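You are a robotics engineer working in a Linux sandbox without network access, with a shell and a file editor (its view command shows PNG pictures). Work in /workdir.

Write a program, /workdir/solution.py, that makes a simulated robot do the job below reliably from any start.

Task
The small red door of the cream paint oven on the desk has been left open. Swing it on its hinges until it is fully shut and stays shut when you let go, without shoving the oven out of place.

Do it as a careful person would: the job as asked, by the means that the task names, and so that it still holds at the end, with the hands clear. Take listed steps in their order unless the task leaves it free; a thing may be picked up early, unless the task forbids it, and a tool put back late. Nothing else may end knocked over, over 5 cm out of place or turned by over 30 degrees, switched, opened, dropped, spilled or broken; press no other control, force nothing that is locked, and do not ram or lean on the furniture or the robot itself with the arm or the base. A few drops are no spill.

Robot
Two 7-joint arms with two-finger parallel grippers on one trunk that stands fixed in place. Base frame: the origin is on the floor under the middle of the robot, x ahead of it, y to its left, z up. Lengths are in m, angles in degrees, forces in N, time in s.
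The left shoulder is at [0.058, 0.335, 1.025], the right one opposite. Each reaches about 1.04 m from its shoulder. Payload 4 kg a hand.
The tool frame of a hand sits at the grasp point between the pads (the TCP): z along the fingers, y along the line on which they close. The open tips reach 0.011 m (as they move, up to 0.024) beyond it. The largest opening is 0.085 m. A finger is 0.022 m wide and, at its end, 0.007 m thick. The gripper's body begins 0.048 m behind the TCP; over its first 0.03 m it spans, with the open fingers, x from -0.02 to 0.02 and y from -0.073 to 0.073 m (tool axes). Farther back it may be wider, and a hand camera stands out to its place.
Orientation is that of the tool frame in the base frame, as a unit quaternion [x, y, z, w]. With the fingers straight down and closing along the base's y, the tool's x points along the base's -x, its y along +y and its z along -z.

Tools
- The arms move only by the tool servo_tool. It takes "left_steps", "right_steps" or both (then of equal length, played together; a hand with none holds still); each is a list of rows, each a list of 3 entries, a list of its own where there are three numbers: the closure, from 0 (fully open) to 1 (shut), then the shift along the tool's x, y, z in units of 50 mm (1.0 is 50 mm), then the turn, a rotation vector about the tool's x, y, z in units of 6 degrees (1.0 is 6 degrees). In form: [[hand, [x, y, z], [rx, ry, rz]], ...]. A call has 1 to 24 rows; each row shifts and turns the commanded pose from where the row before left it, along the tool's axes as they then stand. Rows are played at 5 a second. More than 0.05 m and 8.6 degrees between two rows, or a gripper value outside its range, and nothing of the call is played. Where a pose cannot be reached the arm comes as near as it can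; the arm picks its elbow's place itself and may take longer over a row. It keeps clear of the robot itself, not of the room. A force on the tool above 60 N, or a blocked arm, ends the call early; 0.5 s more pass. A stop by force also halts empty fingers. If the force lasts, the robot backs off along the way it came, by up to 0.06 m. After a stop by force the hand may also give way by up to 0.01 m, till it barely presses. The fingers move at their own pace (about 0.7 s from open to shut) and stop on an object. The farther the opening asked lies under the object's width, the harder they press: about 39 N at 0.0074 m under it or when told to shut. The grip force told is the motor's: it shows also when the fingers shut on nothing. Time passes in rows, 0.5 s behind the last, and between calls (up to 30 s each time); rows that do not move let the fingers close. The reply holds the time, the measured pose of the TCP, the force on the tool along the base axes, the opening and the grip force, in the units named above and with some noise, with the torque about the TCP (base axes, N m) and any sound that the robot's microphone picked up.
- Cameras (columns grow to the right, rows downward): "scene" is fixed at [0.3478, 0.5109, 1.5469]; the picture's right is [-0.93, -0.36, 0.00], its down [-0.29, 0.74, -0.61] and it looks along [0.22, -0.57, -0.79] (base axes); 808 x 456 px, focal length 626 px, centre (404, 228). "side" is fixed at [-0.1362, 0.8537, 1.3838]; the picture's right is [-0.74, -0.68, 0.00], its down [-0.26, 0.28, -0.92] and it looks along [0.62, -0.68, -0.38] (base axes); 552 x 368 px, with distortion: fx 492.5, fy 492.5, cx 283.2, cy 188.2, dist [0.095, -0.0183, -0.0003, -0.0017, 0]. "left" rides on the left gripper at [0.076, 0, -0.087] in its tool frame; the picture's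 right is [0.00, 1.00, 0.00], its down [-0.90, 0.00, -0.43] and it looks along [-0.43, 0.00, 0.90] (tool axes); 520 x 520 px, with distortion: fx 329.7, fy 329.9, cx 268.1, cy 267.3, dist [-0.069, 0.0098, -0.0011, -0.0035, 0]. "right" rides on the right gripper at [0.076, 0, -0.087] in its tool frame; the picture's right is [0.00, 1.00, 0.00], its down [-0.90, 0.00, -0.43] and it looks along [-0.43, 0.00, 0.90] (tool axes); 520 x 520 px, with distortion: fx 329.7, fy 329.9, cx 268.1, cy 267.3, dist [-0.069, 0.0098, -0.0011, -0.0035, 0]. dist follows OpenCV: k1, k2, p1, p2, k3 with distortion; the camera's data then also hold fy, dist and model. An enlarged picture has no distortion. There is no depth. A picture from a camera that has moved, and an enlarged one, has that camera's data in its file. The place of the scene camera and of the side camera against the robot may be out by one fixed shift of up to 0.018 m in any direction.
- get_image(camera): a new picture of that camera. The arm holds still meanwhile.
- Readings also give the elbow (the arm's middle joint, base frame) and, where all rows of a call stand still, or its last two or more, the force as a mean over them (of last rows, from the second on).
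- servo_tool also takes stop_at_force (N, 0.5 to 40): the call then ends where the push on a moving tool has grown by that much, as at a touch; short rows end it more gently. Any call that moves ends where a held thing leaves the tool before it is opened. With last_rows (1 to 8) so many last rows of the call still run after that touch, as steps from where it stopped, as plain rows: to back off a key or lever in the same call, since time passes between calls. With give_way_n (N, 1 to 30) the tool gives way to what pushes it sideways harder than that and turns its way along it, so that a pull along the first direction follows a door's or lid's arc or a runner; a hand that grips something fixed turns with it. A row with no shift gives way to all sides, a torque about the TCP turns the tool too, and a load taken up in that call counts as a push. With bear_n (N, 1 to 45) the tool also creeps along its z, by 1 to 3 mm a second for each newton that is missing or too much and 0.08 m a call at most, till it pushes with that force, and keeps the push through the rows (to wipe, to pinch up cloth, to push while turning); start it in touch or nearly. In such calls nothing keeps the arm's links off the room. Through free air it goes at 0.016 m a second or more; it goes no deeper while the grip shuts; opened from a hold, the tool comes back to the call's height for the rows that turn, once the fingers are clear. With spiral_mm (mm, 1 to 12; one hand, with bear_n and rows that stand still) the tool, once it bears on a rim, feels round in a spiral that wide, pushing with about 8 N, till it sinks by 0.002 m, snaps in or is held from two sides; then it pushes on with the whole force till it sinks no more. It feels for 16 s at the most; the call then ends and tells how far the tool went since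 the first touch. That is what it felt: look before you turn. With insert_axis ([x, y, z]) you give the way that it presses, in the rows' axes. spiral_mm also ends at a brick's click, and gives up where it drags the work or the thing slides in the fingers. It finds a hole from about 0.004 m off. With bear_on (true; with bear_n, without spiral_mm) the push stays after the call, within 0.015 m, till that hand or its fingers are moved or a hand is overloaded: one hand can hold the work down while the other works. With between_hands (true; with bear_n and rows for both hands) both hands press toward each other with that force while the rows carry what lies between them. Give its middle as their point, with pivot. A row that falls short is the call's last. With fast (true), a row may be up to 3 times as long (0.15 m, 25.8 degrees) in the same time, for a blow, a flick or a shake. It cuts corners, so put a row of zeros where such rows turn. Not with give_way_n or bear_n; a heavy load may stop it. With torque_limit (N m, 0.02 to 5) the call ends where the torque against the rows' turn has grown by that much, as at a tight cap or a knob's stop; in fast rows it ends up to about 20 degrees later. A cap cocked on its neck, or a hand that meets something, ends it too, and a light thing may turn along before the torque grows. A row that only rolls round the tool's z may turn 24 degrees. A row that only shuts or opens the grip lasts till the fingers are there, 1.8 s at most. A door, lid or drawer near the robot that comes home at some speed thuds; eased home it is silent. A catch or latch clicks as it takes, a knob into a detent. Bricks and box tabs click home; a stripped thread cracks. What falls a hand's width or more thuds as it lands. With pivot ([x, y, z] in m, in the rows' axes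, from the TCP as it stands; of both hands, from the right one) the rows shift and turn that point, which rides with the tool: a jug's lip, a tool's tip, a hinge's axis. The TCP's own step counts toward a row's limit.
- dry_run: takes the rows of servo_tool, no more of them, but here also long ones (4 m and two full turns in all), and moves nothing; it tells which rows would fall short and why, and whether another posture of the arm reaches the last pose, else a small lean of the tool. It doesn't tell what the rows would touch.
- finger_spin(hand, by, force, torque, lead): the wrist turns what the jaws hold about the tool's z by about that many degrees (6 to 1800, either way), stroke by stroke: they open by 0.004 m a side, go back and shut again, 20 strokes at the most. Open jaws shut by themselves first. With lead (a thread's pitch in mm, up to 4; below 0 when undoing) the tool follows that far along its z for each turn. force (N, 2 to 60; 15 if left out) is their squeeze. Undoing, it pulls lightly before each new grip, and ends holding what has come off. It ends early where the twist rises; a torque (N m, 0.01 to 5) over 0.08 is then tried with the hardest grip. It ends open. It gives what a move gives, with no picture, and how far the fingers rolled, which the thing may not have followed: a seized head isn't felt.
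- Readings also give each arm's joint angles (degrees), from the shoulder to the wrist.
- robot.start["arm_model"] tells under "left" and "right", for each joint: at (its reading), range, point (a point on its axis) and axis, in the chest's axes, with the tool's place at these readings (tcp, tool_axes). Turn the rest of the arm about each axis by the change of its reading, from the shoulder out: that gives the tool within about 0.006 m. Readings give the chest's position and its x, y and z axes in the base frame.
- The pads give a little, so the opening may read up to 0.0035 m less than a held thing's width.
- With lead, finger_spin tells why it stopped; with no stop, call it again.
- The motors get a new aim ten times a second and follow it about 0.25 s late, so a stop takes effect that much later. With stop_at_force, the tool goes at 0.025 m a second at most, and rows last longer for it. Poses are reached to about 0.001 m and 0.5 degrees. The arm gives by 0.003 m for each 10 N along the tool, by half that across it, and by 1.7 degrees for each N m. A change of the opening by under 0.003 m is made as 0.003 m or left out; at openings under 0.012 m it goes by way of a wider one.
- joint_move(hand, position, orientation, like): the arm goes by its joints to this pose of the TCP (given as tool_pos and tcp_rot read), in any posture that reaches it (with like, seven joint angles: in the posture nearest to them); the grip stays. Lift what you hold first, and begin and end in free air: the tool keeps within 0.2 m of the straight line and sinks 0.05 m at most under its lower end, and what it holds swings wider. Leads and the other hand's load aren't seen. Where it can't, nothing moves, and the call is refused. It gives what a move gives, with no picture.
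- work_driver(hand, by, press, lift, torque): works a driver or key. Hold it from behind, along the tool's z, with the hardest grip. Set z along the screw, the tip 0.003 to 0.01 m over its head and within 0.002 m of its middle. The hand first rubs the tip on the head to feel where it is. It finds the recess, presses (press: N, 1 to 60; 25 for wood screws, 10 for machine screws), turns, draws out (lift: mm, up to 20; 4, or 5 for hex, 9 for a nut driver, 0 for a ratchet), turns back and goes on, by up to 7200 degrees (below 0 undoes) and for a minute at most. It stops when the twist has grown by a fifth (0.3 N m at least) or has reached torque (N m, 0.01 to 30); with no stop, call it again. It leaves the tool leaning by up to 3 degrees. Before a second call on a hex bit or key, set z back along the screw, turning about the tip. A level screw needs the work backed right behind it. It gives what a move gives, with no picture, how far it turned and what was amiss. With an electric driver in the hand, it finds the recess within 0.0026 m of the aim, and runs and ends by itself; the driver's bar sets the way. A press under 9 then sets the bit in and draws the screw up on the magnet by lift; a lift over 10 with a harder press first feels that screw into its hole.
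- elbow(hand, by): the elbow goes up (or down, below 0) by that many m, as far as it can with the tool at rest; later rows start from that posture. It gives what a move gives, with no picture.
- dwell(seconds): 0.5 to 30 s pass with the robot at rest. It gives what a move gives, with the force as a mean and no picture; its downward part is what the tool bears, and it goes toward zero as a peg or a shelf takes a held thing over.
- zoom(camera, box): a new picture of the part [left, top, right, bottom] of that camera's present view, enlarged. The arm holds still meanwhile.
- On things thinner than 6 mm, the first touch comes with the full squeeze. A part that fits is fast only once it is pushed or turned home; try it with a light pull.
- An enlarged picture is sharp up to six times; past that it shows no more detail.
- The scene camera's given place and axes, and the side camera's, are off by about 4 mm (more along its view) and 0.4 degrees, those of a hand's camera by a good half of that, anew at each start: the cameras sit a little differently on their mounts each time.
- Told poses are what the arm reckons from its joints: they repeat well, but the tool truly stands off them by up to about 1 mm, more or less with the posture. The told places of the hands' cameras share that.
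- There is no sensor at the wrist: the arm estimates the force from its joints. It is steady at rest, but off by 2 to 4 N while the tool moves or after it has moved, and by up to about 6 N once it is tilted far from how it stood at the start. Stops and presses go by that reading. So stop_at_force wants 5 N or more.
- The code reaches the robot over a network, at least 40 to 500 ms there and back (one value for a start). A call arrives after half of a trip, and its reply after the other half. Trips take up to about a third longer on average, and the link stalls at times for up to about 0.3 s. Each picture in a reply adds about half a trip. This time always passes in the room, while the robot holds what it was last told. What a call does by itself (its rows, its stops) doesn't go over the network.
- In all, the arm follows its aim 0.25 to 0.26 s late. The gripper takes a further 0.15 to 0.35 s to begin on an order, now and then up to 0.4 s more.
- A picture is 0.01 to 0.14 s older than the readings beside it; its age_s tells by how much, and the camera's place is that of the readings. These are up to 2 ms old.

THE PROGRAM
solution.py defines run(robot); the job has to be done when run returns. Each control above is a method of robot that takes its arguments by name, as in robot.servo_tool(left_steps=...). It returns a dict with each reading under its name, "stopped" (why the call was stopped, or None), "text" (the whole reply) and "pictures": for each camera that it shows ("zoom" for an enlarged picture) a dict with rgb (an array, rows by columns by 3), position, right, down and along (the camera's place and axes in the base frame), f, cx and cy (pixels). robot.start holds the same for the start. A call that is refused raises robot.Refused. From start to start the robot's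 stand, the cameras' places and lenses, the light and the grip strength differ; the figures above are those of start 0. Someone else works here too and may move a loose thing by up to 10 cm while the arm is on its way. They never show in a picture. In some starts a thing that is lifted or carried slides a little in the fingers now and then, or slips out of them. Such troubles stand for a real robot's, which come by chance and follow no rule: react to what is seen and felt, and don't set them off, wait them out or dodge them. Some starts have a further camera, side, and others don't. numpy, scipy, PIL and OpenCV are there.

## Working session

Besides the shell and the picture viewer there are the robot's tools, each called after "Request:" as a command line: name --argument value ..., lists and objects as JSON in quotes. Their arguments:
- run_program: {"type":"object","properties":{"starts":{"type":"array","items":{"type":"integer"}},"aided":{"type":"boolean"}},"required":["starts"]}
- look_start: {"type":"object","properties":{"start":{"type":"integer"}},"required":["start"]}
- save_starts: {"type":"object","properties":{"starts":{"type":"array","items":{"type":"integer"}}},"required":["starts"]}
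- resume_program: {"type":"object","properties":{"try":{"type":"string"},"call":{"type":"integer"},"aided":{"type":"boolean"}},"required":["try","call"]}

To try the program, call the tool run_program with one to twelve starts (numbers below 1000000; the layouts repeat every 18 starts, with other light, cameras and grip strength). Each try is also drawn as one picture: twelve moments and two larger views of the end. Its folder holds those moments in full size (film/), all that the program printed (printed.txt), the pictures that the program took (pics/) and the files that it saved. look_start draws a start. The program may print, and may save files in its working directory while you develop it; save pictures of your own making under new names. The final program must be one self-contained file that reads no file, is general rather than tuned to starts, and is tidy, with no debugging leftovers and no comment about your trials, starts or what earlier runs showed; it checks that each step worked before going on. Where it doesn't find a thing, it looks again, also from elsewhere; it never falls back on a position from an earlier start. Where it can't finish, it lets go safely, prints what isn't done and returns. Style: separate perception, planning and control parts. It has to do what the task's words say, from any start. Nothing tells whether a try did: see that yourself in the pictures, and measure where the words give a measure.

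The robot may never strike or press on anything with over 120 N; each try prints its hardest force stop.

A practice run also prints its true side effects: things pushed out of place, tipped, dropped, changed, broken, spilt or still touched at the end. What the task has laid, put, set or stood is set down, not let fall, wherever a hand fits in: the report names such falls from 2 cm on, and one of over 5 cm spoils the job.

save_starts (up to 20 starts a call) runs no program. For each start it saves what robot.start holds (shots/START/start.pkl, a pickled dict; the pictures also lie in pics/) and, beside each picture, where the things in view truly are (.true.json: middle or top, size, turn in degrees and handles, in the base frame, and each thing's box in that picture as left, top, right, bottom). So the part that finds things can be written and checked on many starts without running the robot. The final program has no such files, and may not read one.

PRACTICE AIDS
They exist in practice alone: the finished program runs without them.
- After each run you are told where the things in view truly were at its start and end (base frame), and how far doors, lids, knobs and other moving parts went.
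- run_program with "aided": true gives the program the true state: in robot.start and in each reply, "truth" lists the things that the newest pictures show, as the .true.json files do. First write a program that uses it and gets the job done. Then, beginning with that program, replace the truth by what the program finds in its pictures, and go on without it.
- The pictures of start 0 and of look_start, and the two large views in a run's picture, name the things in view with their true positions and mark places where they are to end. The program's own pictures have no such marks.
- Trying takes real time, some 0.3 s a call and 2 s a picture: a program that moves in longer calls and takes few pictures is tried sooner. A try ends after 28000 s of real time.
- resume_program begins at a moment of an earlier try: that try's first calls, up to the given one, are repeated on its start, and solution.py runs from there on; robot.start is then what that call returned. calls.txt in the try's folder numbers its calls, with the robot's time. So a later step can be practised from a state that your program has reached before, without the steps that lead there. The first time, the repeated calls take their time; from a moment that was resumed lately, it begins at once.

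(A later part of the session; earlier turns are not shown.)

Request:
run_program --starts '[0]' --aided true

```text
start 0: the program crashed; ended at 3 s after 2 calls; force stops 0; side effects: none; picture: runs/002_start0/film.png
truly, at the start (base frame, m): oven door middle [0.579, 0.206, 0.824], turned to 80.0 degrees (shut 0.0, open 110.0); bottom left small parts cabinet drawer middle [0.417, -0.352, 1.015], slid to 0.0 (shut 0.0, open 0.125); seventh left small parts cabinet drawer middle [0.417, -0.352, 1.051], slid to 0.0 (shut 0.0, open 0.125); sixth left small parts cabinet drawer middle [0.417, -0.352, 1.088], slid to 0.0 (shut 0.0, open 0.125); fifth left small parts cabinet drawer middle [0.417, -0.352, 1.124], slid to 0.0 (shut 0.0, open 0.125); fourth left small parts cabinet drawer middle [0.417, -0.352, 1.161], slid to 0.0 (shut 0.0, open 0.125); third left small parts cabinet drawer middle [0.417, -0.352, 1.197], slid to 0.0 (shut 0.0, open 0.125); second left small parts cabinet drawer middle [0.417, -0.352, 1.234], slid to 0.0 (shut 0.0, open 0.125); repair card middle [0.495, 0.311, 0.74], turned 35.0 degrees; bottom second small parts cabinet drawer middle [0.348, -0.421, 1.015], slid to 0.0 (shut 0.0, open 0.125); seventh second small parts cabinet drawer middle [0.348, -0.421, 1.051], slid to 0.0 (shut 0.0, open 0.125); top left small parts cabinet drawer middle [0.417, -0.352, 1.27], slid to 0.0 (shut 0.0, open 0.125); sixth second small parts cabinet drawer middle [0.348, -0.421, 1.088], slid to 0.0 (shut 0.0, open 0.125); fifth second small parts cabinet drawer middle [0.348, -0.421, 1.124], slid to 0.0 (shut 0.0, open 0.125); brass sheet middle [0.65, 0.113, 0.741], turned -45.0 degrees; fourth second small parts cabinet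 drawer middle [0.348, -0.421, 1.161], slid to 0.0 (shut 0.0, open 0.125)
truly, at the end (base frame, m): oven door middle [0.579, 0.206, 0.824], turned to 80.0 degrees (shut 0.0, open 110.0); bottom left small parts cabinet drawer middle [0.417, -0.352, 1.015], slid to 0.0 (shut 0.0, open 0.125); seventh left small parts cabinet drawer middle [0.417, -0.352, 1.051], slid to 0.0 (shut 0.0, open 0.125); sixth left small parts cabinet drawer middle [0.417, -0.352, 1.088], slid to 0.0 (shut 0.0, open 0.125); fifth left small parts cabinet drawer middle [0.417, -0.352, 1.124], slid to 0.0 (shut 0.0, open 0.125); fourth left small parts cabinet drawer middle [0.417, -0.352, 1.161], slid to 0.0 (shut 0.0, open 0.125); third left small parts cabinet drawer middle [0.417, -0.352, 1.197], slid to 0.0 (shut 0.0, open 0.125); repair card middle [0.495, 0.311, 0.74], turned 35.0 degrees; second left small parts cabinet drawer middle [0.417, -0.352, 1.234], slid to 0.0 (shut 0.0, open 0.125); bottom second small parts cabinet drawer middle [0.348, -0.421, 1.015], slid to 0.0 (shut 0.0, open 0.125); seventh second small parts cabinet drawer middle [0.348, -0.421, 1.051], slid to 0.0 (shut 0.0, open 0.125); top left small parts cabinet drawer middle [0.417, -0.352, 1.27], slid to 0.0 (shut 0.0, open 0.125); sixth second small parts cabinet drawer middle [0.348, -0.421, 1.088], slid to 0.0 (shut 0.0, open 0.125); ink pad middle [0.608, 0.431, 0.748], turned -45.0 degrees; fifth second small parts cabinet drawer middle [0.348, -0.421, 1.124], slid to 0.0 (shut 0.0, open 0.125); brass sheet middle [0.65, 0.113, 0.741], turned -45.0 degrees
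truly, parts that move: oven door turns from 0 (shut) to 110 (open) degrees: 80 at the start, 80 to 80 on the way, 80 at the end; bottom left small parts cabinet drawer slides from 0 (shut) to 125 (open) mm: 0 at the start, 0 to 0 on the way, 0 at the end; seventh left small parts cabinet drawer slides from 0 (shut) to 125 (open) mm: 0 at the start, 0 to 0 on the way, 0 at the end; sixth left small parts cabinet drawer slides from 0 (shut) to 125 (open) mm: 0 at the start, 0 to 0 on the way, 0 at the end; fifth left small parts cabinet drawer slides from 0 (shut) to 125 (open) mm: 0 at the start, 0 to 0 on the way, 0 at the end; fourth left small parts cabinet drawer slides from 0 (shut) to 125 (open) mm: 0 at the start, 0 to 0 on the way, 0 at the end; third left small parts cabinet drawer slides from 0 (shut) to 125 (open) mm: 0 at the start, 0 to 0 on the way, 0 at the end; second left small parts cabinet drawer slides from 0 (shut) to 125 (open) mm: 0 at the start, 0 to 0 on the way, 0 at the end
{'name': 'oven door', 'centre': [0.579, 0.206, 0.824], 'handles': [[0.493, 0.138, 0.824]], 'moves': 'turns', 'axis': [0.0, 0.0, -1.0], 'pivot': [0.655, 0.313, 0.82], 'now': 80.0, 'shut_open': [0.0, 110.0]}
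>> 2.7 None [0.4546, 0.3398, 1.0761] [0.4548 0.3398 1.0763] [0.5, -2.4, 1.3] [-94.0, 40.5, -115.3, 116.6, 38.9, 47.8, 175.4] [] (80.0, [0.655, 0.313, 0.82])
time_s: 2.7
left_tool_pos: [0.4546, 0.3398, 1.0761]
left_tcp_rot: [0.231, 0.92, -0.077, 0.308]
left_wrist_force: [0.5, -2.4, 1.3]
left_torque: [0.27, 0.2, 0.28]
left_width: 0.0853
left_finger_force: 0.1
left_joint angles: [-94.0, 40.5, -115.3, 116.6, 38.9, 47.8, 175.4]
left_elbow: [0.027, 0.597, 1.349]
right_tool_pos: [0.5319, -0.1099, 1.0216]
right_tcp_rot: [0.0, 1.0, 0.0, 0.0]
right_wrist_force: [0.3, -0.3, -0.2]
right_torque: [-0.1, 0.15, -0.14]
right_width: 0.0853
right_finger_force: 0.1
right_joint angles: [13.7, 31.8, -20.1, 69.7, 10.6, 80.2, 147.2]
right_elbow: [0.2751, -0.283, 1.383]
left joints allow a turn about the tool's z of: [30.0, -360.0]
chest position: [-0.0002, 0.0001, 1.0248]
chest axes: [[1.0, 0.0, 0.0], [0.0, 1.0, 0.0], [0.0, 0.0, 1.0]]
dict_keys(['stopped', 'text', 'time_s', 'left_tool_pos', 'left_tcp_rot', 'left_wrist_force', 'left_torque', 'left_width', 'left_finger_force', 'left_joint angles', 'left_elbow', 'right_tool_pos', 'right_tcp_rot', 'right_wrist_force', 'right_torque', 'right_width', 'right_finger_force', 'right_joint angles', 'right_elbow', "left joints allow a turn about the tool's z of", 'chest position', 'chest axes', 'truth', 'pictures'])
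Traceback (most recent call last):
  File "solution.py", line 44, in run
    s=go([view(H+[-0.30,0.08,0.28],at)],0); print(s['text']); print(s.keys()); s=shot(); print(s['text'])
                                                                                 ~~~~^^
  File "solution.py", line 37, in shot
    print('shot',s['time_s'],d and (d[0]['now'],d[0]['pivot']))
                 ~^^^^^^^^^^
KeyError: 'time_s'
```

```bash
cd /workdir; sed -i "s/print('shot',s\['time_s'\],/print('shot',/; s/; print(s\['text'\]); print(s.keys()); s=shot(); print(s\['text'\])/; s=shot(); print(s.keys(),s['text'])/" solution.py
```

```text
(no output)
```

Request:
run_program --starts '[0]' --aided true

```text
start 0: the program ran to its end; ended at 62 s after 64 calls; force stops 0; side effects: none; picture: runs/003_start0/film.png
truly, at the start (base frame, m): oven door middle [0.579, 0.206, 0.824], turned to 80.0 degrees (shut 0.0, open 110.0); bottom left small parts cabinet drawer middle [0.417, -0.352, 1.015], slid to 0.0 (shut 0.0, open 0.125); seventh left small parts cabinet drawer middle [0.417, -0.352, 1.051], slid to 0.0 (shut 0.0, open 0.125); sixth left small parts cabinet drawer middle [0.417, -0.352, 1.088], slid to 0.0 (shut 0.0, open 0.125); fifth left small parts cabinet drawer middle [0.417, -0.352, 1.124], slid to 0.0 (shut 0.0, open 0.125); fourth left small parts cabinet drawer middle [0.417, -0.352, 1.161], slid to 0.0 (shut 0.0, open 0.125); third left small parts cabinet drawer middle [0.417, -0.352, 1.197], slid to 0.0 (shut 0.0, open 0.125); second left small parts cabinet drawer middle [0.417, -0.352, 1.234], slid to 0.0 (shut 0.0, open 0.125); repair card middle [0.495, 0.311, 0.74], turned 35.0 degrees; bottom second small parts cabinet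 drawer middle [0.348, -0.421, 1.015], slid to 0.0 (shut 0.0, open 0.125); seventh second small parts cabinet drawer middle [0.348, -0.421, 1.051], slid to 0.0 (shut 0.0, open 0.125); top left small parts cabinet drawer middle [0.417, -0.352, 1.27], slid to 0.0 (shut 0.0, open 0.125); sixth second small parts cabinet drawer middle [0.348, -0.421, 1.088], slid to 0.0 (shut 0.0, open 0.125); fifth second small parts cabinet drawer middle [0.348, -0.421, 1.124], slid to 0.0 (shut 0.0, open 0.125); brass sheet middle [0.65, 0.113, 0.741], turned -45.0 degrees; fourth second small parts cabinet drawer middle [0.348, -0.421, 1.161], slid to 0.0 (shut 0.0, open 0.125)
truly, at the end (base frame, m): oven door middle [0.66, 0.182, 0.824], turned to 42.3 degrees (shut 0.0, open 110.0); bottom left small parts cabinet drawer middle [0.417, -0.352, 1.015], slid to 0.0 (shut 0.0, open 0.125); seventh left small parts cabinet drawer middle [0.417, -0.352, 1.051], slid to 0.0 (shut 0.0, open 0.125); sixth left small parts cabinet drawer middle [0.417, -0.352, 1.088], slid to 0.0 (shut 0.0, open 0.125); fifth left small parts cabinet drawer middle [0.417, -0.352, 1.124], slid to 0.0 (shut 0.0, open 0.125); paint oven middle [0.836, 0.271, 0.822], turned -45.0 degrees; fourth left small parts cabinet drawer middle [0.417, -0.352, 1.161], slid to 0.0 (shut 0.0, open 0.125); third left small parts cabinet drawer middle [0.417, -0.352, 1.197], slid to 0.0 (shut 0.0, open 0.125); oven dial middle [0.855, 0.108, 0.802], turned to 0.0 degrees (shut 0.0, open 120.0); second left small parts cabinet drawer middle [0.417, -0.352, 1.234], slid to 0.0 (shut 0.0, open 0.125); brass sheet middle [0.65, 0.113, 0.741], turned -45.0 degrees; bottom second small parts cabinet drawer middle [0.348, -0.421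, 1.015], slid to 0.0 (shut 0.0, open 0.125); seventh second small parts cabinet drawer middle [0.348, -0.421, 1.051], slid to 0.0 (shut 0.0, open 0.125); top left small parts cabinet drawer middle [0.417, -0.352, 1.27], slid to 0.0 (shut 0.0, open 0.125); sixth second small parts cabinet drawer middle [0.348, -0.421, 1.088], slid to 0.0 (shut 0.0, open 0.125); fifth second small parts cabinet drawer middle [0.348, -0.421, 1.124], slid to 0.0 (shut 0.0, open 0.125)
truly, parts that move: oven door turns from 0 (shut) to 110 (open) degrees: 80 at the start, 42.3 to 86.2 on the way, 42.3 at the end; bottom left small parts cabinet drawer slides from 0 (shut) to 125 (open) mm: 0 at the start, 0 to 0 on the way, 0 at the end; seventh left small parts cabinet drawer slides from 0 (shut) to 125 (open) mm: 0 at the start, 0 to 0 on the way, 0 at the end; sixth left small parts cabinet drawer slides from 0 (shut) to 125 (open) mm: 0 at the start, 0 to 0 on the way, 0 at the end; fifth left small parts cabinet drawer slides from 0 (shut) to 125 (open) mm: 0 at the start, 0 to 0 on the way, 0 at the end; fourth left small parts cabinet drawer slides from 0 (shut) to 125 (open) mm: 0 at the start, 0 to 0 on the way, 0 at the end; third left small parts cabinet drawer slides from 0 (shut) to 125 (open) mm: 0 at the start, 0 to 0 on the way, 0 at the end; second left small parts cabinet drawer slides from 0 (shut) to 125 (open) mm: 0 at the start, 0 to 0 on the way, 0 at the end
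.147, 0.8788] [0.7428 0.1471 0.8786] [1.9, -0.6, 2.1] [-135.8, -50.1, -143.9, 89.4, 3.0, 8.6, 136.7] [] (49.8, [0.655, 0.313, 0.82])
shot (49.8, [0.655, 0.313, 0.82])
>> 44.4 None [0.7454, 0.1496, 0.8782] [0.7456 0.1489 0.8786] [0.3, -2.7, 1.3] [-136.5, -50.3, -144.4, 87.9, 3.0, 11.1, 136.7] [] (49.2, [0.655, 0.313, 0.82])
shot (49.2, [0.655, 0.313, 0.82])
>> 45.7 None [0.7484, 0.1507, 0.8784] [0.7484 0.1507 0.8786] [1.2, -1.9, 1.0] [-136.4, -50.6, -144.0, 87.8, 3.0, 10.6, 136.5] [] (48.3, [0.655, 0.313, 0.82])
shot (48.3, [0.655, 0.313, 0.82])
>> 46.9 None [0.751, 0.1521, 0.8787] [0.7512 0.1526 0.8786] [0.8, -0.9, 0.3] [-136.3, -51.1, -143.5, 86.9, 2.7, 11.6, 135.9] [] (47.4, [0.655, 0.313, 0.82])
shot (47.4, [0.655, 0.313, 0.82])
>> 48.1 None [0.7538, 0.155, 0.8787] [0.7539 0.1545 0.8786] [1.9, -2.2, 0.4] [-136.9, -51.2, -143.8, 86.5, 2.9, 11.6, 136.2] [] (46.6, [0.655, 0.313, 0.82])
shot (46.6, [0.655, 0.313, 0.82])
>> 49.2 None [0.7569, 0.156, 0.8783] [0.7566 0.1565 0.8786] [1.2, -0.9, 1.6] [-137.5, -51.4, -144.2, 85.5, 2.5, 12.7, 135.9] [] (45.5, [0.655, 0.313, 0.82])
shot (45.5, [0.655, 0.313, 0.82])
>> 50.4 None [0.7589, 0.1592, 0.879] [0.7592 0.1585 0.8786] [1.4, -2.3, 0.1] [-137.5, -51.5, -143.9, 85.7, 2.6, 12.0, 135.8] [] (45.0, [0.655, 0.313, 0.82])
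shot (45.0, [0.655, 0.313, 0.82])
>> 51.6 None [0.762, 0.1608, 0.8782] [0.7619 0.1606 0.8786] [1.2, -1.0, 1.2] [-137.3, -52.3, -143.2, 84.3, 2.4, 13.5, 135.1] [] (43.8, [0.655, 0.313, 0.82])
shot (43.8, [0.655, 0.313, 0.82])
>> 52.9 None [0.7645, 0.1622, 0.879] [0.7644 0.1627 0.8786] [0.6, -1.9, 0.8] [-137.8, -52.3, -143.4, 84.0, 2.5, 13.7, 135.3] [] (43.1, [0.655, 0.313, 0.82])
shot (43.1, [0.655, 0.313, 0.82])
>> 54.1 None [0.767, 0.1644, 0.8792] [0.767  0.1649 0.8786] [1.0, -2.5, 1.1] [-138.2, -52.4, -143.5, 83.7, 2.2, 13.6, 135.1] [] (42.3, [0.655, 0.313, 0.82])
shot (42.3, [0.655, 0.313, 0.82])
shot (42.3, [0.655, 0.313, 0.82])
>> 55.8 None [0.7342, 0.1306, 0.878] [0.7342 0.1297 0.8786] [1.0, -0.3, 2.4] [-130.6, -52.5, -139.4, 86.4, 1.8, 14.9, 131.0] [] (42.3, [0.655, 0.313, 0.82])
shot (42.3, [0.655, 0.313, 0.82])
>> 58.8 None [0.5645, 0.2044, 1.0843] [0.5642 0.2043 1.084 ] [2.2, -1.4, 0.3] [-133.9, -12.2, -145.7, 95.3, 4.3, 45.8, 157.6] [] (42.3, [0.655, 0.313, 0.82])
shot (42.3, [0.655, 0.313, 0.82])
>> 61.4 None [0.7159, 0.2143, 1.0711] [0.7161 0.2151 1.0708] [0.2, -1.3, 1.1] [-168.5, -55.8, -155.6, 12.2, -19.7, 107.8, 159.5] [] (42.3, [0.655, 0.313, 0.82])
shot (42.3, [0.655, 0.313, 0.82])
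```

```bash
cd /workdir; head -c 9000 runs/003_start0/printed.txt; ls runs/003_start0 runs/003_start0/pics
```

```text
{'name': 'oven door', 'centre': [0.579, 0.206, 0.824], 'handles': [[0.493, 0.138, 0.824]], 'moves': 'turns', 'axis': [0.0, 0.0, -1.0], 'pivot': [0.655, 0.313, 0.82], 'now': 80.0, 'shut_open': [0.0, 110.0]}
>> 2.9 None [0.4547, 0.3398, 1.0762] [0.4548 0.3398 1.0763] [0.3, -1.7, 1.1] [-94.2, 40.5, -115.3, 116.7, 38.8, 47.5, 175.4] [] (80.0, [0.655, 0.313, 0.82])
shot (80.0, [0.655, 0.313, 0.82])
dict_keys(['stopped', 'text', 'taken', 'truth', 'pictures']) taken
>> 5.3 None [0.4841, 0.2085, 1.0822] [0.4831 0.2084 1.0823] [1.6, 0.2, 0.1] [-86.8, -7.2, -104.5, 105.0, 9.6, 46.8, 146.9] [] (80.0, [0.655, 0.313, 0.82])
shot (80.0, [0.655, 0.313, 0.82])
>> 8.2 None [0.6541, 0.2321, 1.094] [0.654  0.233  1.0957] [-0.7, -0.8, 0.8] [-170.9, -42.6, -172.8, 34.7, -5.2, 100.9, 175.2] [] (80.0, [0.655, 0.313, 0.82])
shot (80.0, [0.655, 0.313, 0.82])
>> 9.6 None [0.6352, 0.2341, 1.0927] [0.4631 0.2842 1.0713] [0.8, -2.6, 0.1] [-170.8, -35.4, -175.4, 48.5, -2.4, 91.3, 175.5] [] (80.0, [0.655, 0.313, 0.82])
shot (80.0, [0.655, 0.313, 0.82])
{'stopped': None, 'text': 'left hand would fall short: row 1, 2 (row 1: joint 3, 7 at its end (1 is at the shoulder); short by 0.252 m and 44.0 degrees; another posture of the arm reaches the last pose)', 'left hand would fall short': 'row 1, 2 (row 1: joint 3, 7 at its end (1 is at the shoulder); short by 0.252 m and 44.0 degrees; another posture of the arm reaches the last pose)', 'truth': [{'name': 'oven door', 'centre': [0.579, 0.206, 0.824], 'handles': [[0.493, 0.138, 0.824]], 'moves': 'turns', 'axis': [0.0, 0.0, -1.0], 'pivot': [0.655, 0.313, 0.82], 'now': 80.0, 'shut_open': [0.0, 110.0]}, {'name': 'bottom left small parts cabinet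 drawer', 'centre': [0.417, -0.352, 1.015], 'handles': [[0.359, -0.294, 1.026]], 'moves': 'slides', 'axis': [-0.71, 0.71, 0.0], 'now': 0.0, 'shut_open': [0.0, 0.125]}, {'name': 'seventh left small parts cabinet drawer', 'centre': [0.417, -0.352, 1.051], 'handles': [[0.359, -0.294, 1.063]], 'moves': 'slides', 'axis': [-0.71, 0.71, 0.0], 'now': 0.0, 'shut_open': [0.0, 0.125]}, {'name': 'sixth left small parts cabinet drawer', 'centre': [0.417, -0.352, 1.088], 'handles': [[0.359, -0.294, 1.099]], 'moves': 'slides', 'axis': [-0.71, 0.71, 0.0], 'now': 0.0, 'shut_open': [0.0, 0.125]}, {'name': 'fifth left small parts cabinet drawer', 'centre': [0.417, -0.352, 1.124], 'handles': [[0.359, -0.294, 1.136]], 'moves': 'slides', 'axis': [-0.71, 0.71, 0.0], 'now': 0.0, 'shut_open': [0.0, 0.125]}, {'name': 'fourth left small parts cabinet drawer', 'centre': [0.417, -0.352, 1.161], 'handles': [[0.359, -0.294, 1.172]], 'moves': 'slides', 'axis': [-0.71, 0.71, 0.0], 'now': 0.0, 'shut_open': [0.0, 0.125]}, {'name': 'third left small parts cabinet drawer', 'centre': [0.417, -0.352, 1.197], 'handles': [[0.359, -0.294, 1.209]], 'moves': 'slides', 'axis': [-0.71, 0.71, 0.0], 'now': 0.0, 'shut_open': [0.0, 0.125]}, {'name': 'second left small parts cabinet drawer', 'centre': [0.417, -0.352, 1.234], 'handles': [[0.359, -0.294, 1.245]], 'moves': 'slides', 'axis': [-0.71, 0.71, 0.0], 'now': 0.0, 'shut_open': [0.0, 0.125]}, {'name': 'paint oven', 'centre': [0.836, 0.271, 0.822], 'size': [0.32, 0.185, 0.165], 'yaw': -45.0, 'tilt': 0, 'foot_top_z': [0.74, 0.905]}, {'name': 'bottom second small parts cabinet drawer', 'centre': [0.348, -0.421, 1.015], 'handles': [[0.29, -0.363, 1.026]], 'moves': 'slides', 'axis': [-0.71, 0.71, 0.0], 'now': 0.0, 'shut_open': [0.0, 0.125]}, {'name': 'seventh second small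 parts cabinet drawer', 'centre': [0.348, -0.421, 1.051], 'handles': [[0.29, -0.363, 1.063]], 'moves': 'slides', 'axis': [-0.71, 0.71, 0.0], 'now': 0.0, 'shut_open': [0.0, 0.125]}, {'name': 'top left small parts cabinet drawer', 'centre': [0.417, -0.352, 1.27], 'handles': [[0.359, -0.294, 1.282]], 'moves': 'slides', 'axis': [-0.71, 0.71, 0.0], 'now': 0.0, 'shut_open': [0.0, 0.125]}, {'name': 'sixth second small parts cabinet drawer', 'centre': [0.348, -0.421, 1.088], 'handles': [[0.29, -0.363, 1.099]], 'moves': 'slides', 'axis': [-0.71, 0.71, 0.0], 'now': 0.0, 'shut_open': [0.0, 0.125]}, {'name': 'brass sheet', 'centre': [0.65, 0.113, 0.741], 'size': [0.1, 0.06, 0.002], 'yaw': -45.0, 'tilt': 0, 'foot_top_z': [0.74, 0.741]}, {'name': 'fifth second small parts cabinet drawer', 'centre': [0.348, -0.421, 1.124], 'handles': [[0.29, -0.363, 1.136]], 'moves': 'slides', 'axis': [-0.71, 0.71, 0.0], 'now': 0.0, 'shut_open': [0.0, 0.125]}, {'name': 'oven dial', 'centre': [0.855, 0.108, 0.802], 'handles': [[0.854, 0.108, 0.802]], 'moves': 'turns', 'axis': [0.71, 0.71, 0.0], 'pivot': [0.861, 0.115, 0.802], 'now': 0.0, 'shut_open': [0.0, 120.0]}], 'pictures': {}}
>> 11.2 None [0.6187, 0.2283, 1.0713] [0.4721 0.1957 0.8786] [0.6, -0.5, 0.9] [-168.8, -29.4, -174.3, 63.2, -2.6, 78.7, 175.9] [] (80.0, [0.655, 0.313, 0.82])
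shot (80.0, [0.655, 0.313, 0.82])
>> 12.6 None [0.6042, 0.2192, 1.0472] [0.5048 0.1727 0.8786] [-0.2, -0.3, 0.9] [-167.5, -24.7, -175.1, 76.1, -1.5, 66.0, 175.5] [] (80.0, [0.655, 0.313, 0.82])
shot (80.0, [0.655, 0.313, 0.82])
>> 15.2 None [0.5857, 0.2078, 1.0149] [0.5249 0.1573 0.8786] [1.4, 0.0, 0.9] [-164.5, -20.0, -174.1, 91.2, -1.2, 49.3, 176.0] [] (80.0, [0.655, 0.313, 0.82])
shot (80.0, [0.655, 0.313, 0.82])
>> 22.6 stopped in row 7 (left hand): the force on the tool changed by as much as was asked; the commanded pose now lies on the row's line, as far along as the tool got [0.5428, 0.1498, 0.8861] [0.5543 0.1393 0.8786] [1.3, -2.0, 1.8] [-147.2, -27.3, -162.3, 132.3, 11.9, -23.6, 162.1] [] (86.2, [0.655, 0.313, 0.82])
time_s: 22.6
left_tool_pos: [0.5428, 0.1498, 0.8861]
left_tcp_rot: [0.123, 0.918, -0.052, 0.374]
left_wrist_force: [1.3, -2.0, 1.8]
left_torque: [0.2, 0.43, 0.16]
left_width: 0.0
left_finger_force: 32.0
left_joint angles: [-147.2, -27.3, -162.3, 132.3, 11.9, -23.6, 162.1]
left_elbow: [0.214, 0.2092, 1.398]
right_tool_pos: [0.5319, -0.11, 1.0216]
right_tcp_rot: [0.0, 1.0, 0.0, 0.0]
right_wrist_force: [0.4, 1.1, -1.2]
right_torque: [-0.25, -0.03, 0.09]
right_width: 0.0853
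right_finger_force: 0.0
right_joint angles: [13.7, 31.8, -20.1, 69.8, 10.6, 80.2, 147.2]
right_elbow: [0.2749, -0.2842, 1.3831]
left joints allow a turn about the tool's z of: [110.0, -350.0]
chest position: [-0.0002, 0.0001, 1.0248]
chest axes: [[1.0, 0.0, 0.0], [0.0, 1.0, 0.0], [0.0, 0.0, 1.0]]
stopped in row 7 (left hand): the force on the tool changed by as much as was asked; the commanded pose now lies on the row's line, as far along as the tool got
shot (86.2, [0.655, 0.313, 0.82])
>> 24.9 stopped in row 2 (left hand): the force on the tool changed by as much as was asked; the commanded pose now lies on the row's line, as far along as the tool got [0.5613, 0.1375, 0.8859] [0.5863 0.1267 0.8786] [3.1, -1.0, 1.4] [-139.9, -29.9, -156.3, 128.1, 10.2, -20.6, 157.5] [] (80.0, [0.655, 0.313, 0.82])
time_s: 24.9
left_tool_pos: [0.5613, 0.1375, 0.8859]
left_tcp_rot: [0.101, 0.919, -0.042, 0.378]
left_wrist_force: [3.1, -1.0, 1.4]
left_torque: [0.2, 0.57, 0.09]
left_width: 0.0
left_finger_force: 31.4
left_joint angles: [-139.9, -29.9, -156.3, 128.1, 10.2, -20.6, 157.5]
left_elbow: [0.2109, 0.1799, 1.388]
right_tool_pos: [0.5319, -0.1101, 1.0216]
right_tcp_rot: [0.0, 1.0, 0.0, 0.0]
right_wrist_force: [0.5, 1.5, -0.5]
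right_torque: [-0.26, 0.03, -0.08]
right_width: 0.0853
right_finger_force: 0.0
right_joint angles: [13.7, 31.8, -20.1, 69.8, 10.6, 80.2, 147.2]
right_elbow: [0.2749, -0.2842, 1.3831]
left joints allow a turn about the tool's z of: [130.0, -360.0]
chest position: [-0.0002, 0.0001, 1.0248]
chest axes: [[1.0, 0.0, 0.0], [0.0, 1.0, 0.0], [0.0, 0.0, 1.0]]
stopped in row 2 (left hand): the force on the tool changed by as much as was asked; the commanded pose now lies on the row's line, as far along as the tool got
shot (80.0, [0.655, 0.313, 0.82])
>> 26.9 stopped in row 2 (left hand): the force on the tool changed by as much as was asked; the commanded pose now lies on the row's line, as far along as the tool got [0.5772, 0.1299, 0.8863] [0.6197 0.1199 0.8786] [2.1, 0.0, 0.7] [-137.6, -31.6, -155.0, 124.7, 6.6, -18.1, 157.2] [] (75.1, [0.655, 0.313, 0.82])
time_s: 26.9
left_tool_pos: [0.5772, 0.1299, 0.8863]
left_tcp_rot: [0.083, 0.92, -0.037, 0.381]
left_wrist_force: [2.1, 0.0, 0.7]
left_torque: [-0.02, 0.44, 0.04]
left_width: 0.0
left_finger_force: 31.4
left_joint angles: [-137.6, -31.6, -155.0, 124.7, 6.6, -18.1, 157.2]
left_elbow: [0.213, 0.1671, 1.3821]
right_tool_pos: [0.5319, -0.1099, 1.0216]
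right_tcp_rot: [0.0, 1.0, 0.0, 0.0]
right_wrist_force: [0.3, 1.5, -0.3]
right_torque: [-0.17, 0.1, -0.03]
right_width: 0.0853
right_finger_force: 0.2
right_joint angles: [13.7, 31.8, -20.1, 69.7, 10.6, 80.2, 147.2]
right_elbow: [0.2749, -0.2842, 1.3831]
left joints allow a turn about the tool's z of: [130.0, -360.0]
chest position: [-0.0002, 0.0001, 1.0248]
chest axes: [[1.0, 0.0, 0.0], [0.0, 1.0, 0.0], [0.0, 0.0, 1.0]]
stopped in row 2 (left hand): the force on the tool changed by as much as was asked; the commanded pose now runs/003_start0:
calls.txt
film
film.png
log.pkl
pics
printed.txt
solution.py

runs/003_start0/pics:
000_left.json
000_left.png
000_right.json
000_right.png
000_scene.json
000_scene.png
000_side.json
000_side.png
002_left.json
002_left.png
005_left.json
005_left.png
007_left.json
007_left.png
009_left.json
009_left.png
013_left.json
013_left.png
015_left.json
015_left.png
017_scene.json
017_scene.png
020_scene.json
020_scene.png
022_scene.json
022_scene.png
024_scene.json
024_scene.png
026_scene.json
026_scene.png
028_scene.json
028_scene.png
030_scene.json
030_scene.png
032_scene.json
032_scene.png
034_scene.json
034_scene.png
036_scene.json
036_scene.png
038_scene.json
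038_scene.png
040_scene.json
040_scene.png
042_scene.json
042_scene.png
044_scene.json
044_scene.png
046_scene.json
046_scene.png
048_scene.json
048_scene.png
050_scene.json
050_scene.png
052_scene.json
052_scene.png
054_scene.json
054_scene.png
056_scene.json
056_scene.png
058_scene.json
058_scene.png
060_scene.json
060_scene.png
061_left.json
061_left.png
063_left.json
063_left.png
065_left.json
065_left.png
068_left.json
068_left.png
```

View /workdir/runs/003_start0/film.png

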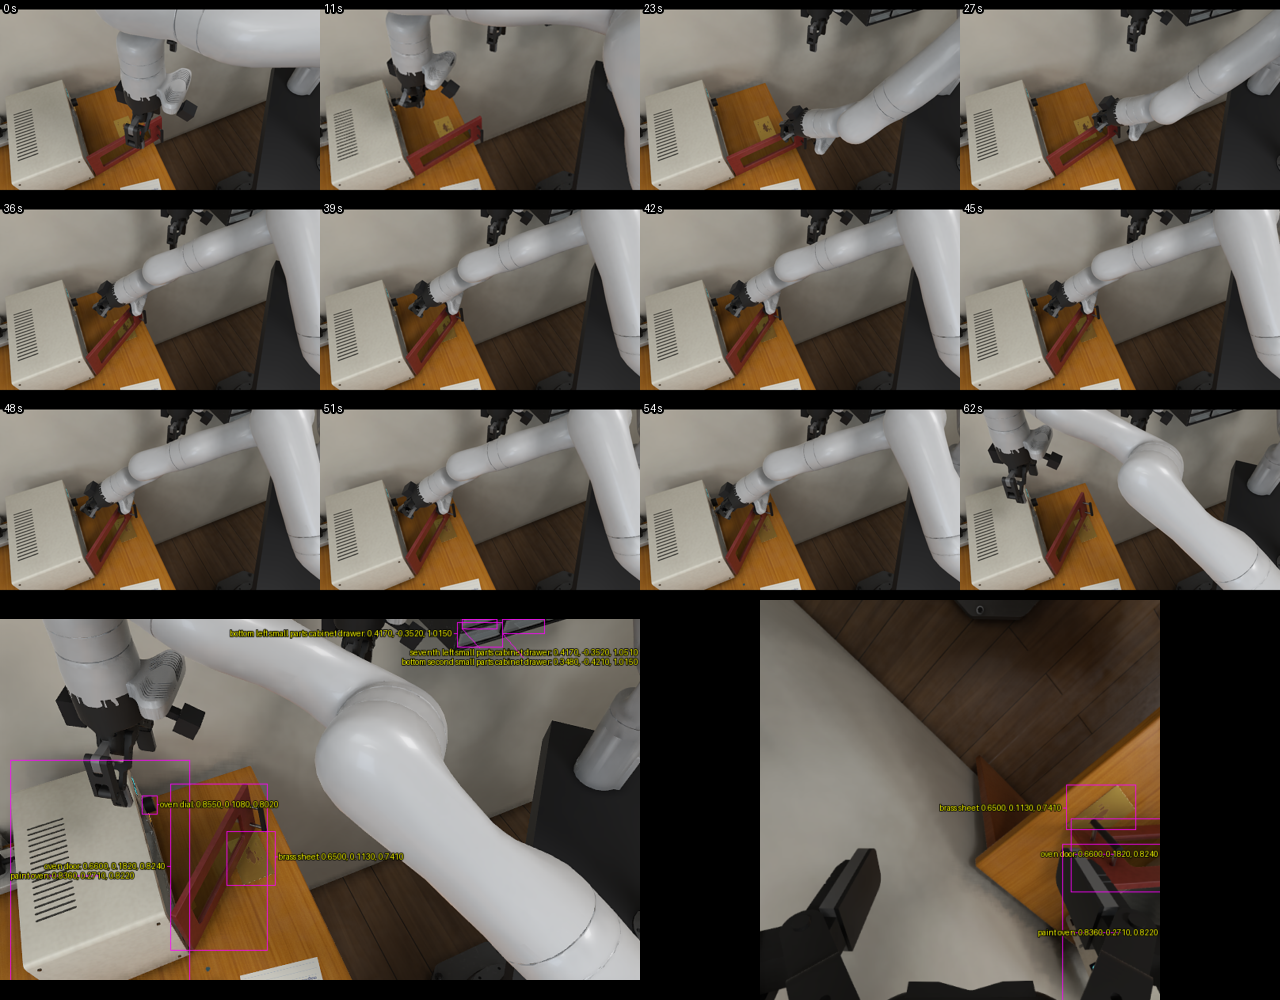

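```bash
cd /workdir; cat > dev/kin.py <<'E'
import numpy as np,pickle
from scipy.spatial.transform import Rotation as Rot
from scipy.optimize import least_squares
class Arm:
    def __init__(s,st,hand):
        m=st['arm_model'][hand]; C=np.array(st['chest axes']).T; o=np.array(st['chest position'])
        s.at=np.array(m['at']); s.rng=np.array(m['range'])
        s.pt=np.array(m['point'])@C.T+o; s.ax=np.array(m['axis'])@C.T
        s.tcp=C@m['tcp']+o; s.R=C@np.array(m['tool_axes']).T
    def fk(s,q):
        R=np.eye(3); t=np.zeros(3); pts=[]
        Rs=Rot.from_rotvec(s.ax*np.radians(q-s.at)[:,None]).as_matrix()
        for Ri,p in zip(Rs,s.pt):
            pts.append(R@p+t); t=R@(p-Ri@p)+t; R=R@Ri
        return R@s.tcp+t,R@s.R,np.array(pts)
    def ik(s,p,R,q0,pref,w=1e-4):
        def f(q):
            a,B,_=s.fk(q)
            return np.r_[(a-p)*10,Rot.from_matrix(B@R.T).as_rotvec()*3,w*(q-pref)]
        r=least_squares(f,np.clip(q0,s.rng[:,0]+1,s.rng[:,1]-1),bounds=s.rng.T)
        return r.x,np.linalg.norm(r.fun[:6])
def tool_rot(yaw,pitch,roll=180):
    y,p=np.radians([yaw,pitch])
    z=np.array([np.cos(y)*np.cos(p),np.sin(y)*np.cos(p),-np.sin(p)])
    ya=np.array([-np.sin(y),np.cos(y),0])
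    return np.c_[np.cross(ya,z),ya,z]@Rot.from_euler('z',roll,degrees=True).as_matrix()
if __name__=='__main__':
    np.set_printoptions(precision=0,suppress=True,linewidth=150)
    st=pickle.load(open('shots/0/start.pkl','rb')); A=Arm(st,'left')
    for i in range(18):
        s=pickle.load(open(f'shots/{i}/start.pkl','rb')); print(i,s['left_joint angles'],s['right_joint angles'],s['right_elbow'])
    for H in ([0.655,0.313],[0.725,0.384],[0.725,0.313],[0.69,0.277]):
      for pitch in (60,):
        q=np.array([0,20,0,80,0,60,0.])
        print(H,pitch)
        for a in (-140,-125,-105,-85,-65,-45):
            tip=np.r_[H+0.195*np.array([np.cos(np.radians(a)),np.sin(np.radians(a))]),0.868]
            R=tool_rot(-20+(a+125)/80*35,pitch); p=tip-R@[0,0,0.024]
            q,e=A.ik(p,R,q,np.array([0,20,0,80,0,60,0.]))
            print('  ',a,q,'%.4f'%e,(A.fk(q)[2][[3,5]]*1000).ravel())
E
python3 dev/kin.py; python3 - <<'E'
import cv2,numpy as np
ims=[cv2.imread(f'/workdir/runs/003_start0/pics/{n}_left.png') for n in ('002','005','007','009','065','068')]
cv2.imwrite('/workdir/dev/c.png',np.vstack([np.hstack(ims[:3]),np.hstack(ims[3:])]))
E
```

```text
0 [-18.3, 20.3, -41.0, 81.0, 13.3, 83.6, 157.6] [13.7, 31.8, -20.1, 69.8, 10.6, 80.2, 147.2] [0.2751, -0.283, 1.383]
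1 [25.7, 19.8, 43.8, 86.6, -13.7, 79.2, -161.0] [14.7, 34.2, -22.1, 68.7, 12.4, 79.3, 144.4] [0.2881, -0.2761, 1.374]
2 [-26.6, 20.3, -46.5, 90.2, 15.1, 76.0, 158.5] [-0.1, 32.8, -38.2, 76.0, 20.0, 77.8, 142.3] [0.2841, -0.3371, 1.3812]
3 [-43.6, 34.8, -74.3, 85.3, 33.5, 85.0, 149.1] [7.5, 33.4, -31.8, 69.3, 17.0, 81.8, 142.7] [0.2877, -0.3058, 1.378]
4 [-10.9, 19.0, -29.3, 85.2, 9.4, 78.1, 161.1] [6.9, 26.8, -20.5, 76.2, 9.1, 78.7, 152.6] [0.2469, -0.3129, 1.401]
5 [32.3, 28.0, 69.7, 90.9, -26.6, 79.7, -140.0] [20.8, 22.9, -18.8, 72.1, 7.3, 86.1, 141.3] [0.213, -0.2779, 1.4129]
6 [-11.3, 18.9, -25.9, 93.8, 8.7, 69.3, 163.5] [-4.7, 34.3, -43.7, 80.2, 23.8, 74.9, 139.9] [0.2921, -0.356, 1.3751]
7 [-41.9, 26.6, -73.3, 84.1, 25.4, 88.0, 149.4] [-8.4, 33.5, -46.2, 82.4, 24.3, 74.4, 140.5] [0.285, -0.3709, 1.3781]
8 [-39.0, 32.5, -75.1, 89.9, 31.6, 82.2, 141.7] [7.1, 22.1, -32.9, 81.9, 11.9, 79.4, 139.4] [0.215, -0.3169, 1.416]
9 [28.7, 27.0, 67.1, 81.7, -24.8, 87.3, -142.7] [40.7, 19.4, -4.7, 87.5, 1.6, 73.2, 134.5] [0.169, -0.2432, 1.422]
10 [-20.2, 16.4, -35.9, 85.2, 9.7, 81.5, 164.0] [-7.1, 32.9, -44.6, 81.0, 23.2, 75.5, 141.4] [0.282, -0.365, 1.3811]
11 [129.3, -44.4, 80.2, 95.2, 43.7, 93.1, 130.0] [-5.2, 30.4, -42.7, 74.3, 20.2, 82.9, 144.1] [0.2679, -0.356, 1.39]
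12 [-20.6, 22.9, -44.3, 88.0, 16.3, 75.8, 154.5] [12.6, 36.0, -27.5, 69.1, 16.1, 78.6, 141.3] [0.3, -0.2819, 1.367]
13 [-13.8, 12.5, -41.6, 89.7, 8.3, 81.0, 151.5] [-3.8, 29.8, -39.4, 75.6, 18.7, 81.0, 145.3] [0.2649, -0.3501, 1.3922]
14 [-30.3, 15.4, -62.5, 90.1, 13.8, 82.8, 147.0] [3.2, 34.2, -36.6, 73.7, 20.0, 78.4, 141.0] [0.2931, -0.323, 1.3751]
15 [-46.8, 40.7, -94.2, 89.3, 40.6, 93.3, 134.0] [18.1, 20.9, -19.2, 75.7, 6.7, 84.5, 143.3] [0.202, -0.29, 1.419]
16 [-34.3, 24.7, -62.1, 86.6, 21.9, 81.8, 151.3] [21.2, 21.9, -16.6, 74.2, 6.2, 84.7, 142.8] [0.2071, -0.2789, 1.416]
17 [-38.7, 28.9, -73.5, 84.2, 27.6, 87.2, 145.9] [1.2, 20.7, -38.3, 81.9, 12.8, 81.8, 140.5] [0.2049, -0.3338, 1.4201]
[0.655, 0.313] 60
   -140 [ -3.  20. -19. 128.   5.   3.   8.] 0.0000 [ 204.  343. 1420.  357.  262. 1157.]
   -125 [ 19.  23.  -1. 121.   2.   6.  -2.] 0.0000 [ 217.  280. 1412.  387.  210. 1157.]
   -105 [ 33.  30.  12. 109.   2.  13. -15.] 0.0000 [ 240.  222. 1389.  441.  157. 1157.]
   -85 [ 35.  37.  16.  94.   3.  21. -24.] 0.0000 [ 273.  190. 1359.  506.  126. 1157.]
   -65 [ 32.  44.  17.  80.   4.  30. -31.] 0.0000 [ 313.  179. 1325.  572.  118. 1157.]
   -45 [ 27.  51.  18.  66.   4.  39. -36.] 0.0000 [ 352.  185. 1290.  632.  132. 1157.]
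[0.725, 0.384] 60
   -140 [-23.  28. -30. 117.   5.  10.  21.] 0.0000 [ 239.  411. 1397.  427.  333. 1157.]
   -125 [ -4.  29. -14. 111.   3.  11.  10.] 0.0000 [ 261.  349. 1394.  457.  281. 1157.]
   -105 [ 13.  34.   0. 100.   2.  16.  -3.] 0.0000 [ 290.  284. 1374.  511.  228. 1157.]
   -85 [ 19.  41.   8.  85.   2.  25. -14.] 0.0000 [ 325.  246. 1340.  576.  197. 1157.]
   -65 [ 19.  49.  11.  68.   2.  35. -22.] 0.0000 [ 364.  231. 1298.  642.  189. 1157.]
   -45 [ 16.  58.  13.  50.   3.  46. -28.] 0.0000 [ 403.  238. 1249.  702.  203. 1157.]
[0.725, 0.313] 60
   -140 [ -4.  27. -19. 116.   5.   9.  11.] 0.0000 [ 248.  348. 1401.  427.  262. 1157.]
   -125 [ 13.  29.  -5. 109.   3.  12.   0.] 0.0000 [ 262.  288. 1391.  457.  210. 1157.]
   -105 [ 25.  36.   6.  96.   3.  19. -12.] 0.0000 [ 287.  230. 1365.  511.  157. 1157.]
   -85 [ 28.  44.  11.  80.   4.  29. -22.] 0.0000 [ 321.  199. 1327.  576.  126. 1157.]
   -65 [ 26.  52.  13.  62.   4.  39. -29.] 0.0000 [ 362.  190. 1282.  642.  118. 1157.]
   -45 [ 22.  61.  14.  43.   4.  51. -34.] 0.0000 [ 404.  201. 1229.  702.  132. 1157.]
[0.69, 0.277] 60
   -140 [  8.  24. -12. 121.   4.   6.   5.] 0.0000 [ 227.  313. 1410.  392.  226. 1157.]
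   -125 [ 25.  27.   2. 113.   3.  10.  -6.] 0.0000 [ 237.  254. 1399.  422.  174. 1157.]
   -105 [ 34.  34.  11.  99.   3.  18. -18.] 0.0000 [ 260.  201. 1371.  476.  121. 1157.]
   -85 [ 35.  42.  15.  84.   4.  27. -27.] 0.0000 [ 296.  173. 1336.  541.   90. 1157.]
   -65 [ 32.  50.  16.  68.   5.  37. -34.] 0.0000 [ 337.  165. 1295.  607.   82. 1157.]
   -45 [ 27.  57.  16.  52.   5.  47. -39.] 0.0000 [ 378.  174. 1252.  667.   96. 1157.]
```

View /workdir/dev/c.png

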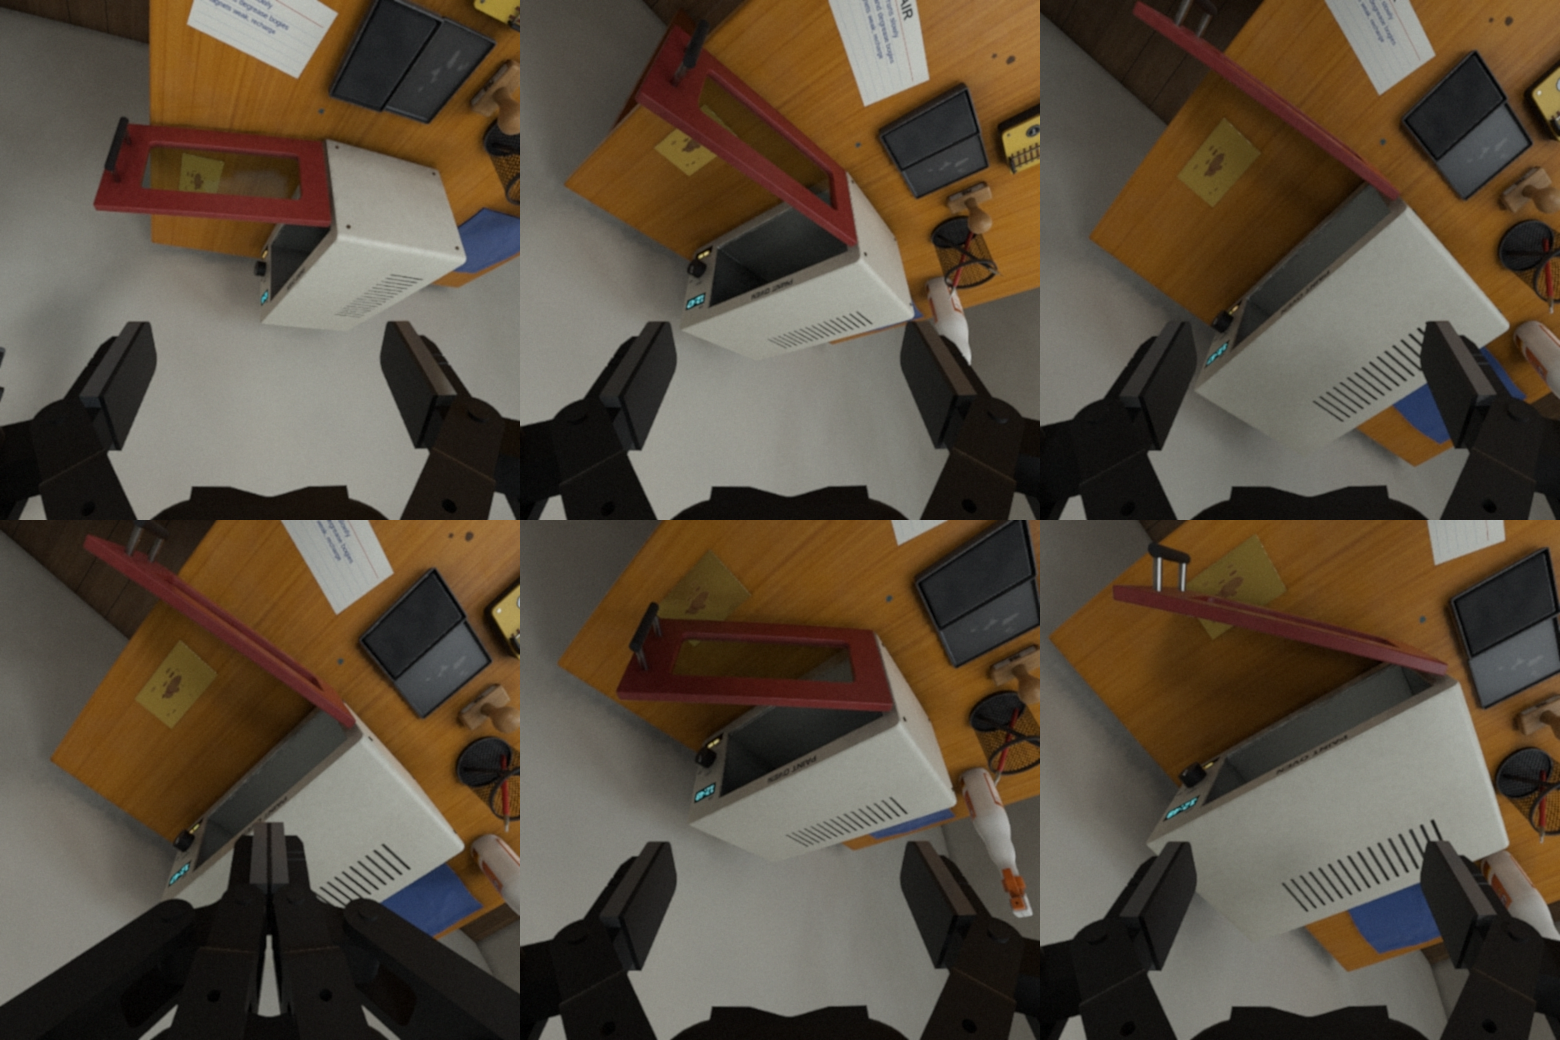

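```bash
cd /workdir; sed -n '1,/^if __name__/p' dev/kin.py | head -n -1 > solution.py; cat >> solution.py <<'E'
def rows_for(p,r,targets,grip,step=0.03,turn=6):
    rows=[]
    for q,s in targets:
        s=Rot.from_matrix(s)
        n=max(1,int(np.ceil(max(np.linalg.norm(q-p)/step,np.degrees((r.inv()*s).magnitude())/turn))))
        d=(q-p)/n; w=(r.inv()*s).as_rotvec()/n
        for i in range(n):
            rows.append([grip,(r.inv().apply(d)/0.05).tolist(),(np.degrees(w)/6).tolist()])
            p=p+d; r=r*Rot.from_rotvec(w)
    return rows
def run(robot):
    st=robot.start; A=Arm(st,'left')
    door=[t for t in st['truth'] if t['name']=='oven door'][0]
    H=np.array(door['pivot']); log=[]
    last=[st]
    def tr(s):
        d=[t for t in s.get('truth',[]) if t['name']=='oven door']
        return d and (d[0]['now'],d[0]['pivot'])
    def rep(s,p):
        last[0]=s
        extra=[l for l in s['text'].split('\n') if not l.startswith(('left_','right_','chest','time','left joints'))]
        print('>>',s['time_s'],np.round((s['left_tool_pos']-p)*1000,1),s['left_wrist_force'],s['left_joint angles'],tr(s),extra)
    def go(targets,grip,step=0.03,turn=6,**k):
        s=last[0]
        rows=rows_for(np.array(s['left_tool_pos']),Rot.from_quat(s['left_tcp_rot']),targets,grip,step,turn)
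        for i in range(0,len(rows),24):
            s=robot.servo_tool(left_steps=rows[i:i+24],**k); rep(s,targets[-1][0])
            if s['stopped']: break
        return s
    def jm(pose):
        p,R=pose; pref=np.array([0,20,0,80,0,60,0.])
        q,e=A.ik(p,R,pref,pref); print('jm',np.round(q),e)
        s=robot.joint_move(hand='left',position=p.tolist(),orientation=Rot.from_matrix(R).as_quat().tolist(),like=q.tolist()); rep(s,p)
    def shot(c='left',box=None):
        s=robot.get_image(camera=c); log.append(s); print('shot',tr(s))
        if box: log.append(robot.zoom(camera=c,box=box))
        return s
    def view(at,yaw,dep,dist):
        y,p=np.radians([yaw,dep]); cam=at-dist*np.array([np.cos(y)*np.cos(p),np.sin(y)*np.cos(p),-np.sin(p)])
        R=tool_rot(yaw,dep-11)
        return cam-R@[0.076,0,-0.087],R
    at=H+[0.0,-0.09,0]
    jm(view(at,-30,62,0.42)); shot(box=[80,0,440,330])
    go([view(at,15,66,0.42)],0); shot(box=[80,0,440,330])
    def push(a,off,up=0):
        ar=np.radians(a); u=np.array([np.cos(ar),np.sin(ar),0]); n=np.array([u[1],-u[0],0])
        f=(a+125)/80
        R=tool_rot(-20+f*30,78-f*18)
        tip=H+0.195*u+off*n; tip[2]=0.866+up
        c=np.array([[x,y,0.024] for x in(-.011,.011) for y in (-.007,.007)])@R.T
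        return tip-R@[0,0,0.024]+n*((R@[0,0,0.024])@n-(c@n).min()),R
    go([push(-125,0.05,0.1)],1); shot()
    go([push(-125,0.05)],1); shot()
    go([push(-125,0.02)],1); shot()
    for a in range(-115,-54,20):
        go([push(b,0.005) for b in (a-15,a-10,a-5,a) if b>=-125],1,stop_at_force=8); shot()
    for a in np.arange(-54,-40,0.7):
        s=go([push(a,0.005)],1,stop_at_force=15); s=robot.dwell(seconds=0.5); rep(s,push(a,0.005)[0]); shot('scene')
        if np.linalg.norm(s['left_wrist_force'])>16: break
    shot()
    go([push(-45,0.05)],1); shot()
    go([push(-45,0.05,0.12)],1); shot()
    at=H+[0.11,-0.09,0]
    go([view(at,20,66,0.36)],0); shot(box=[80,0,440,330])
    go([view(at,-10,72,0.33)],0); shot(box=[80,0,440,330])
    pickle.dump(log,open('log.pkl','wb'))
E
```

```text
(no output)
```

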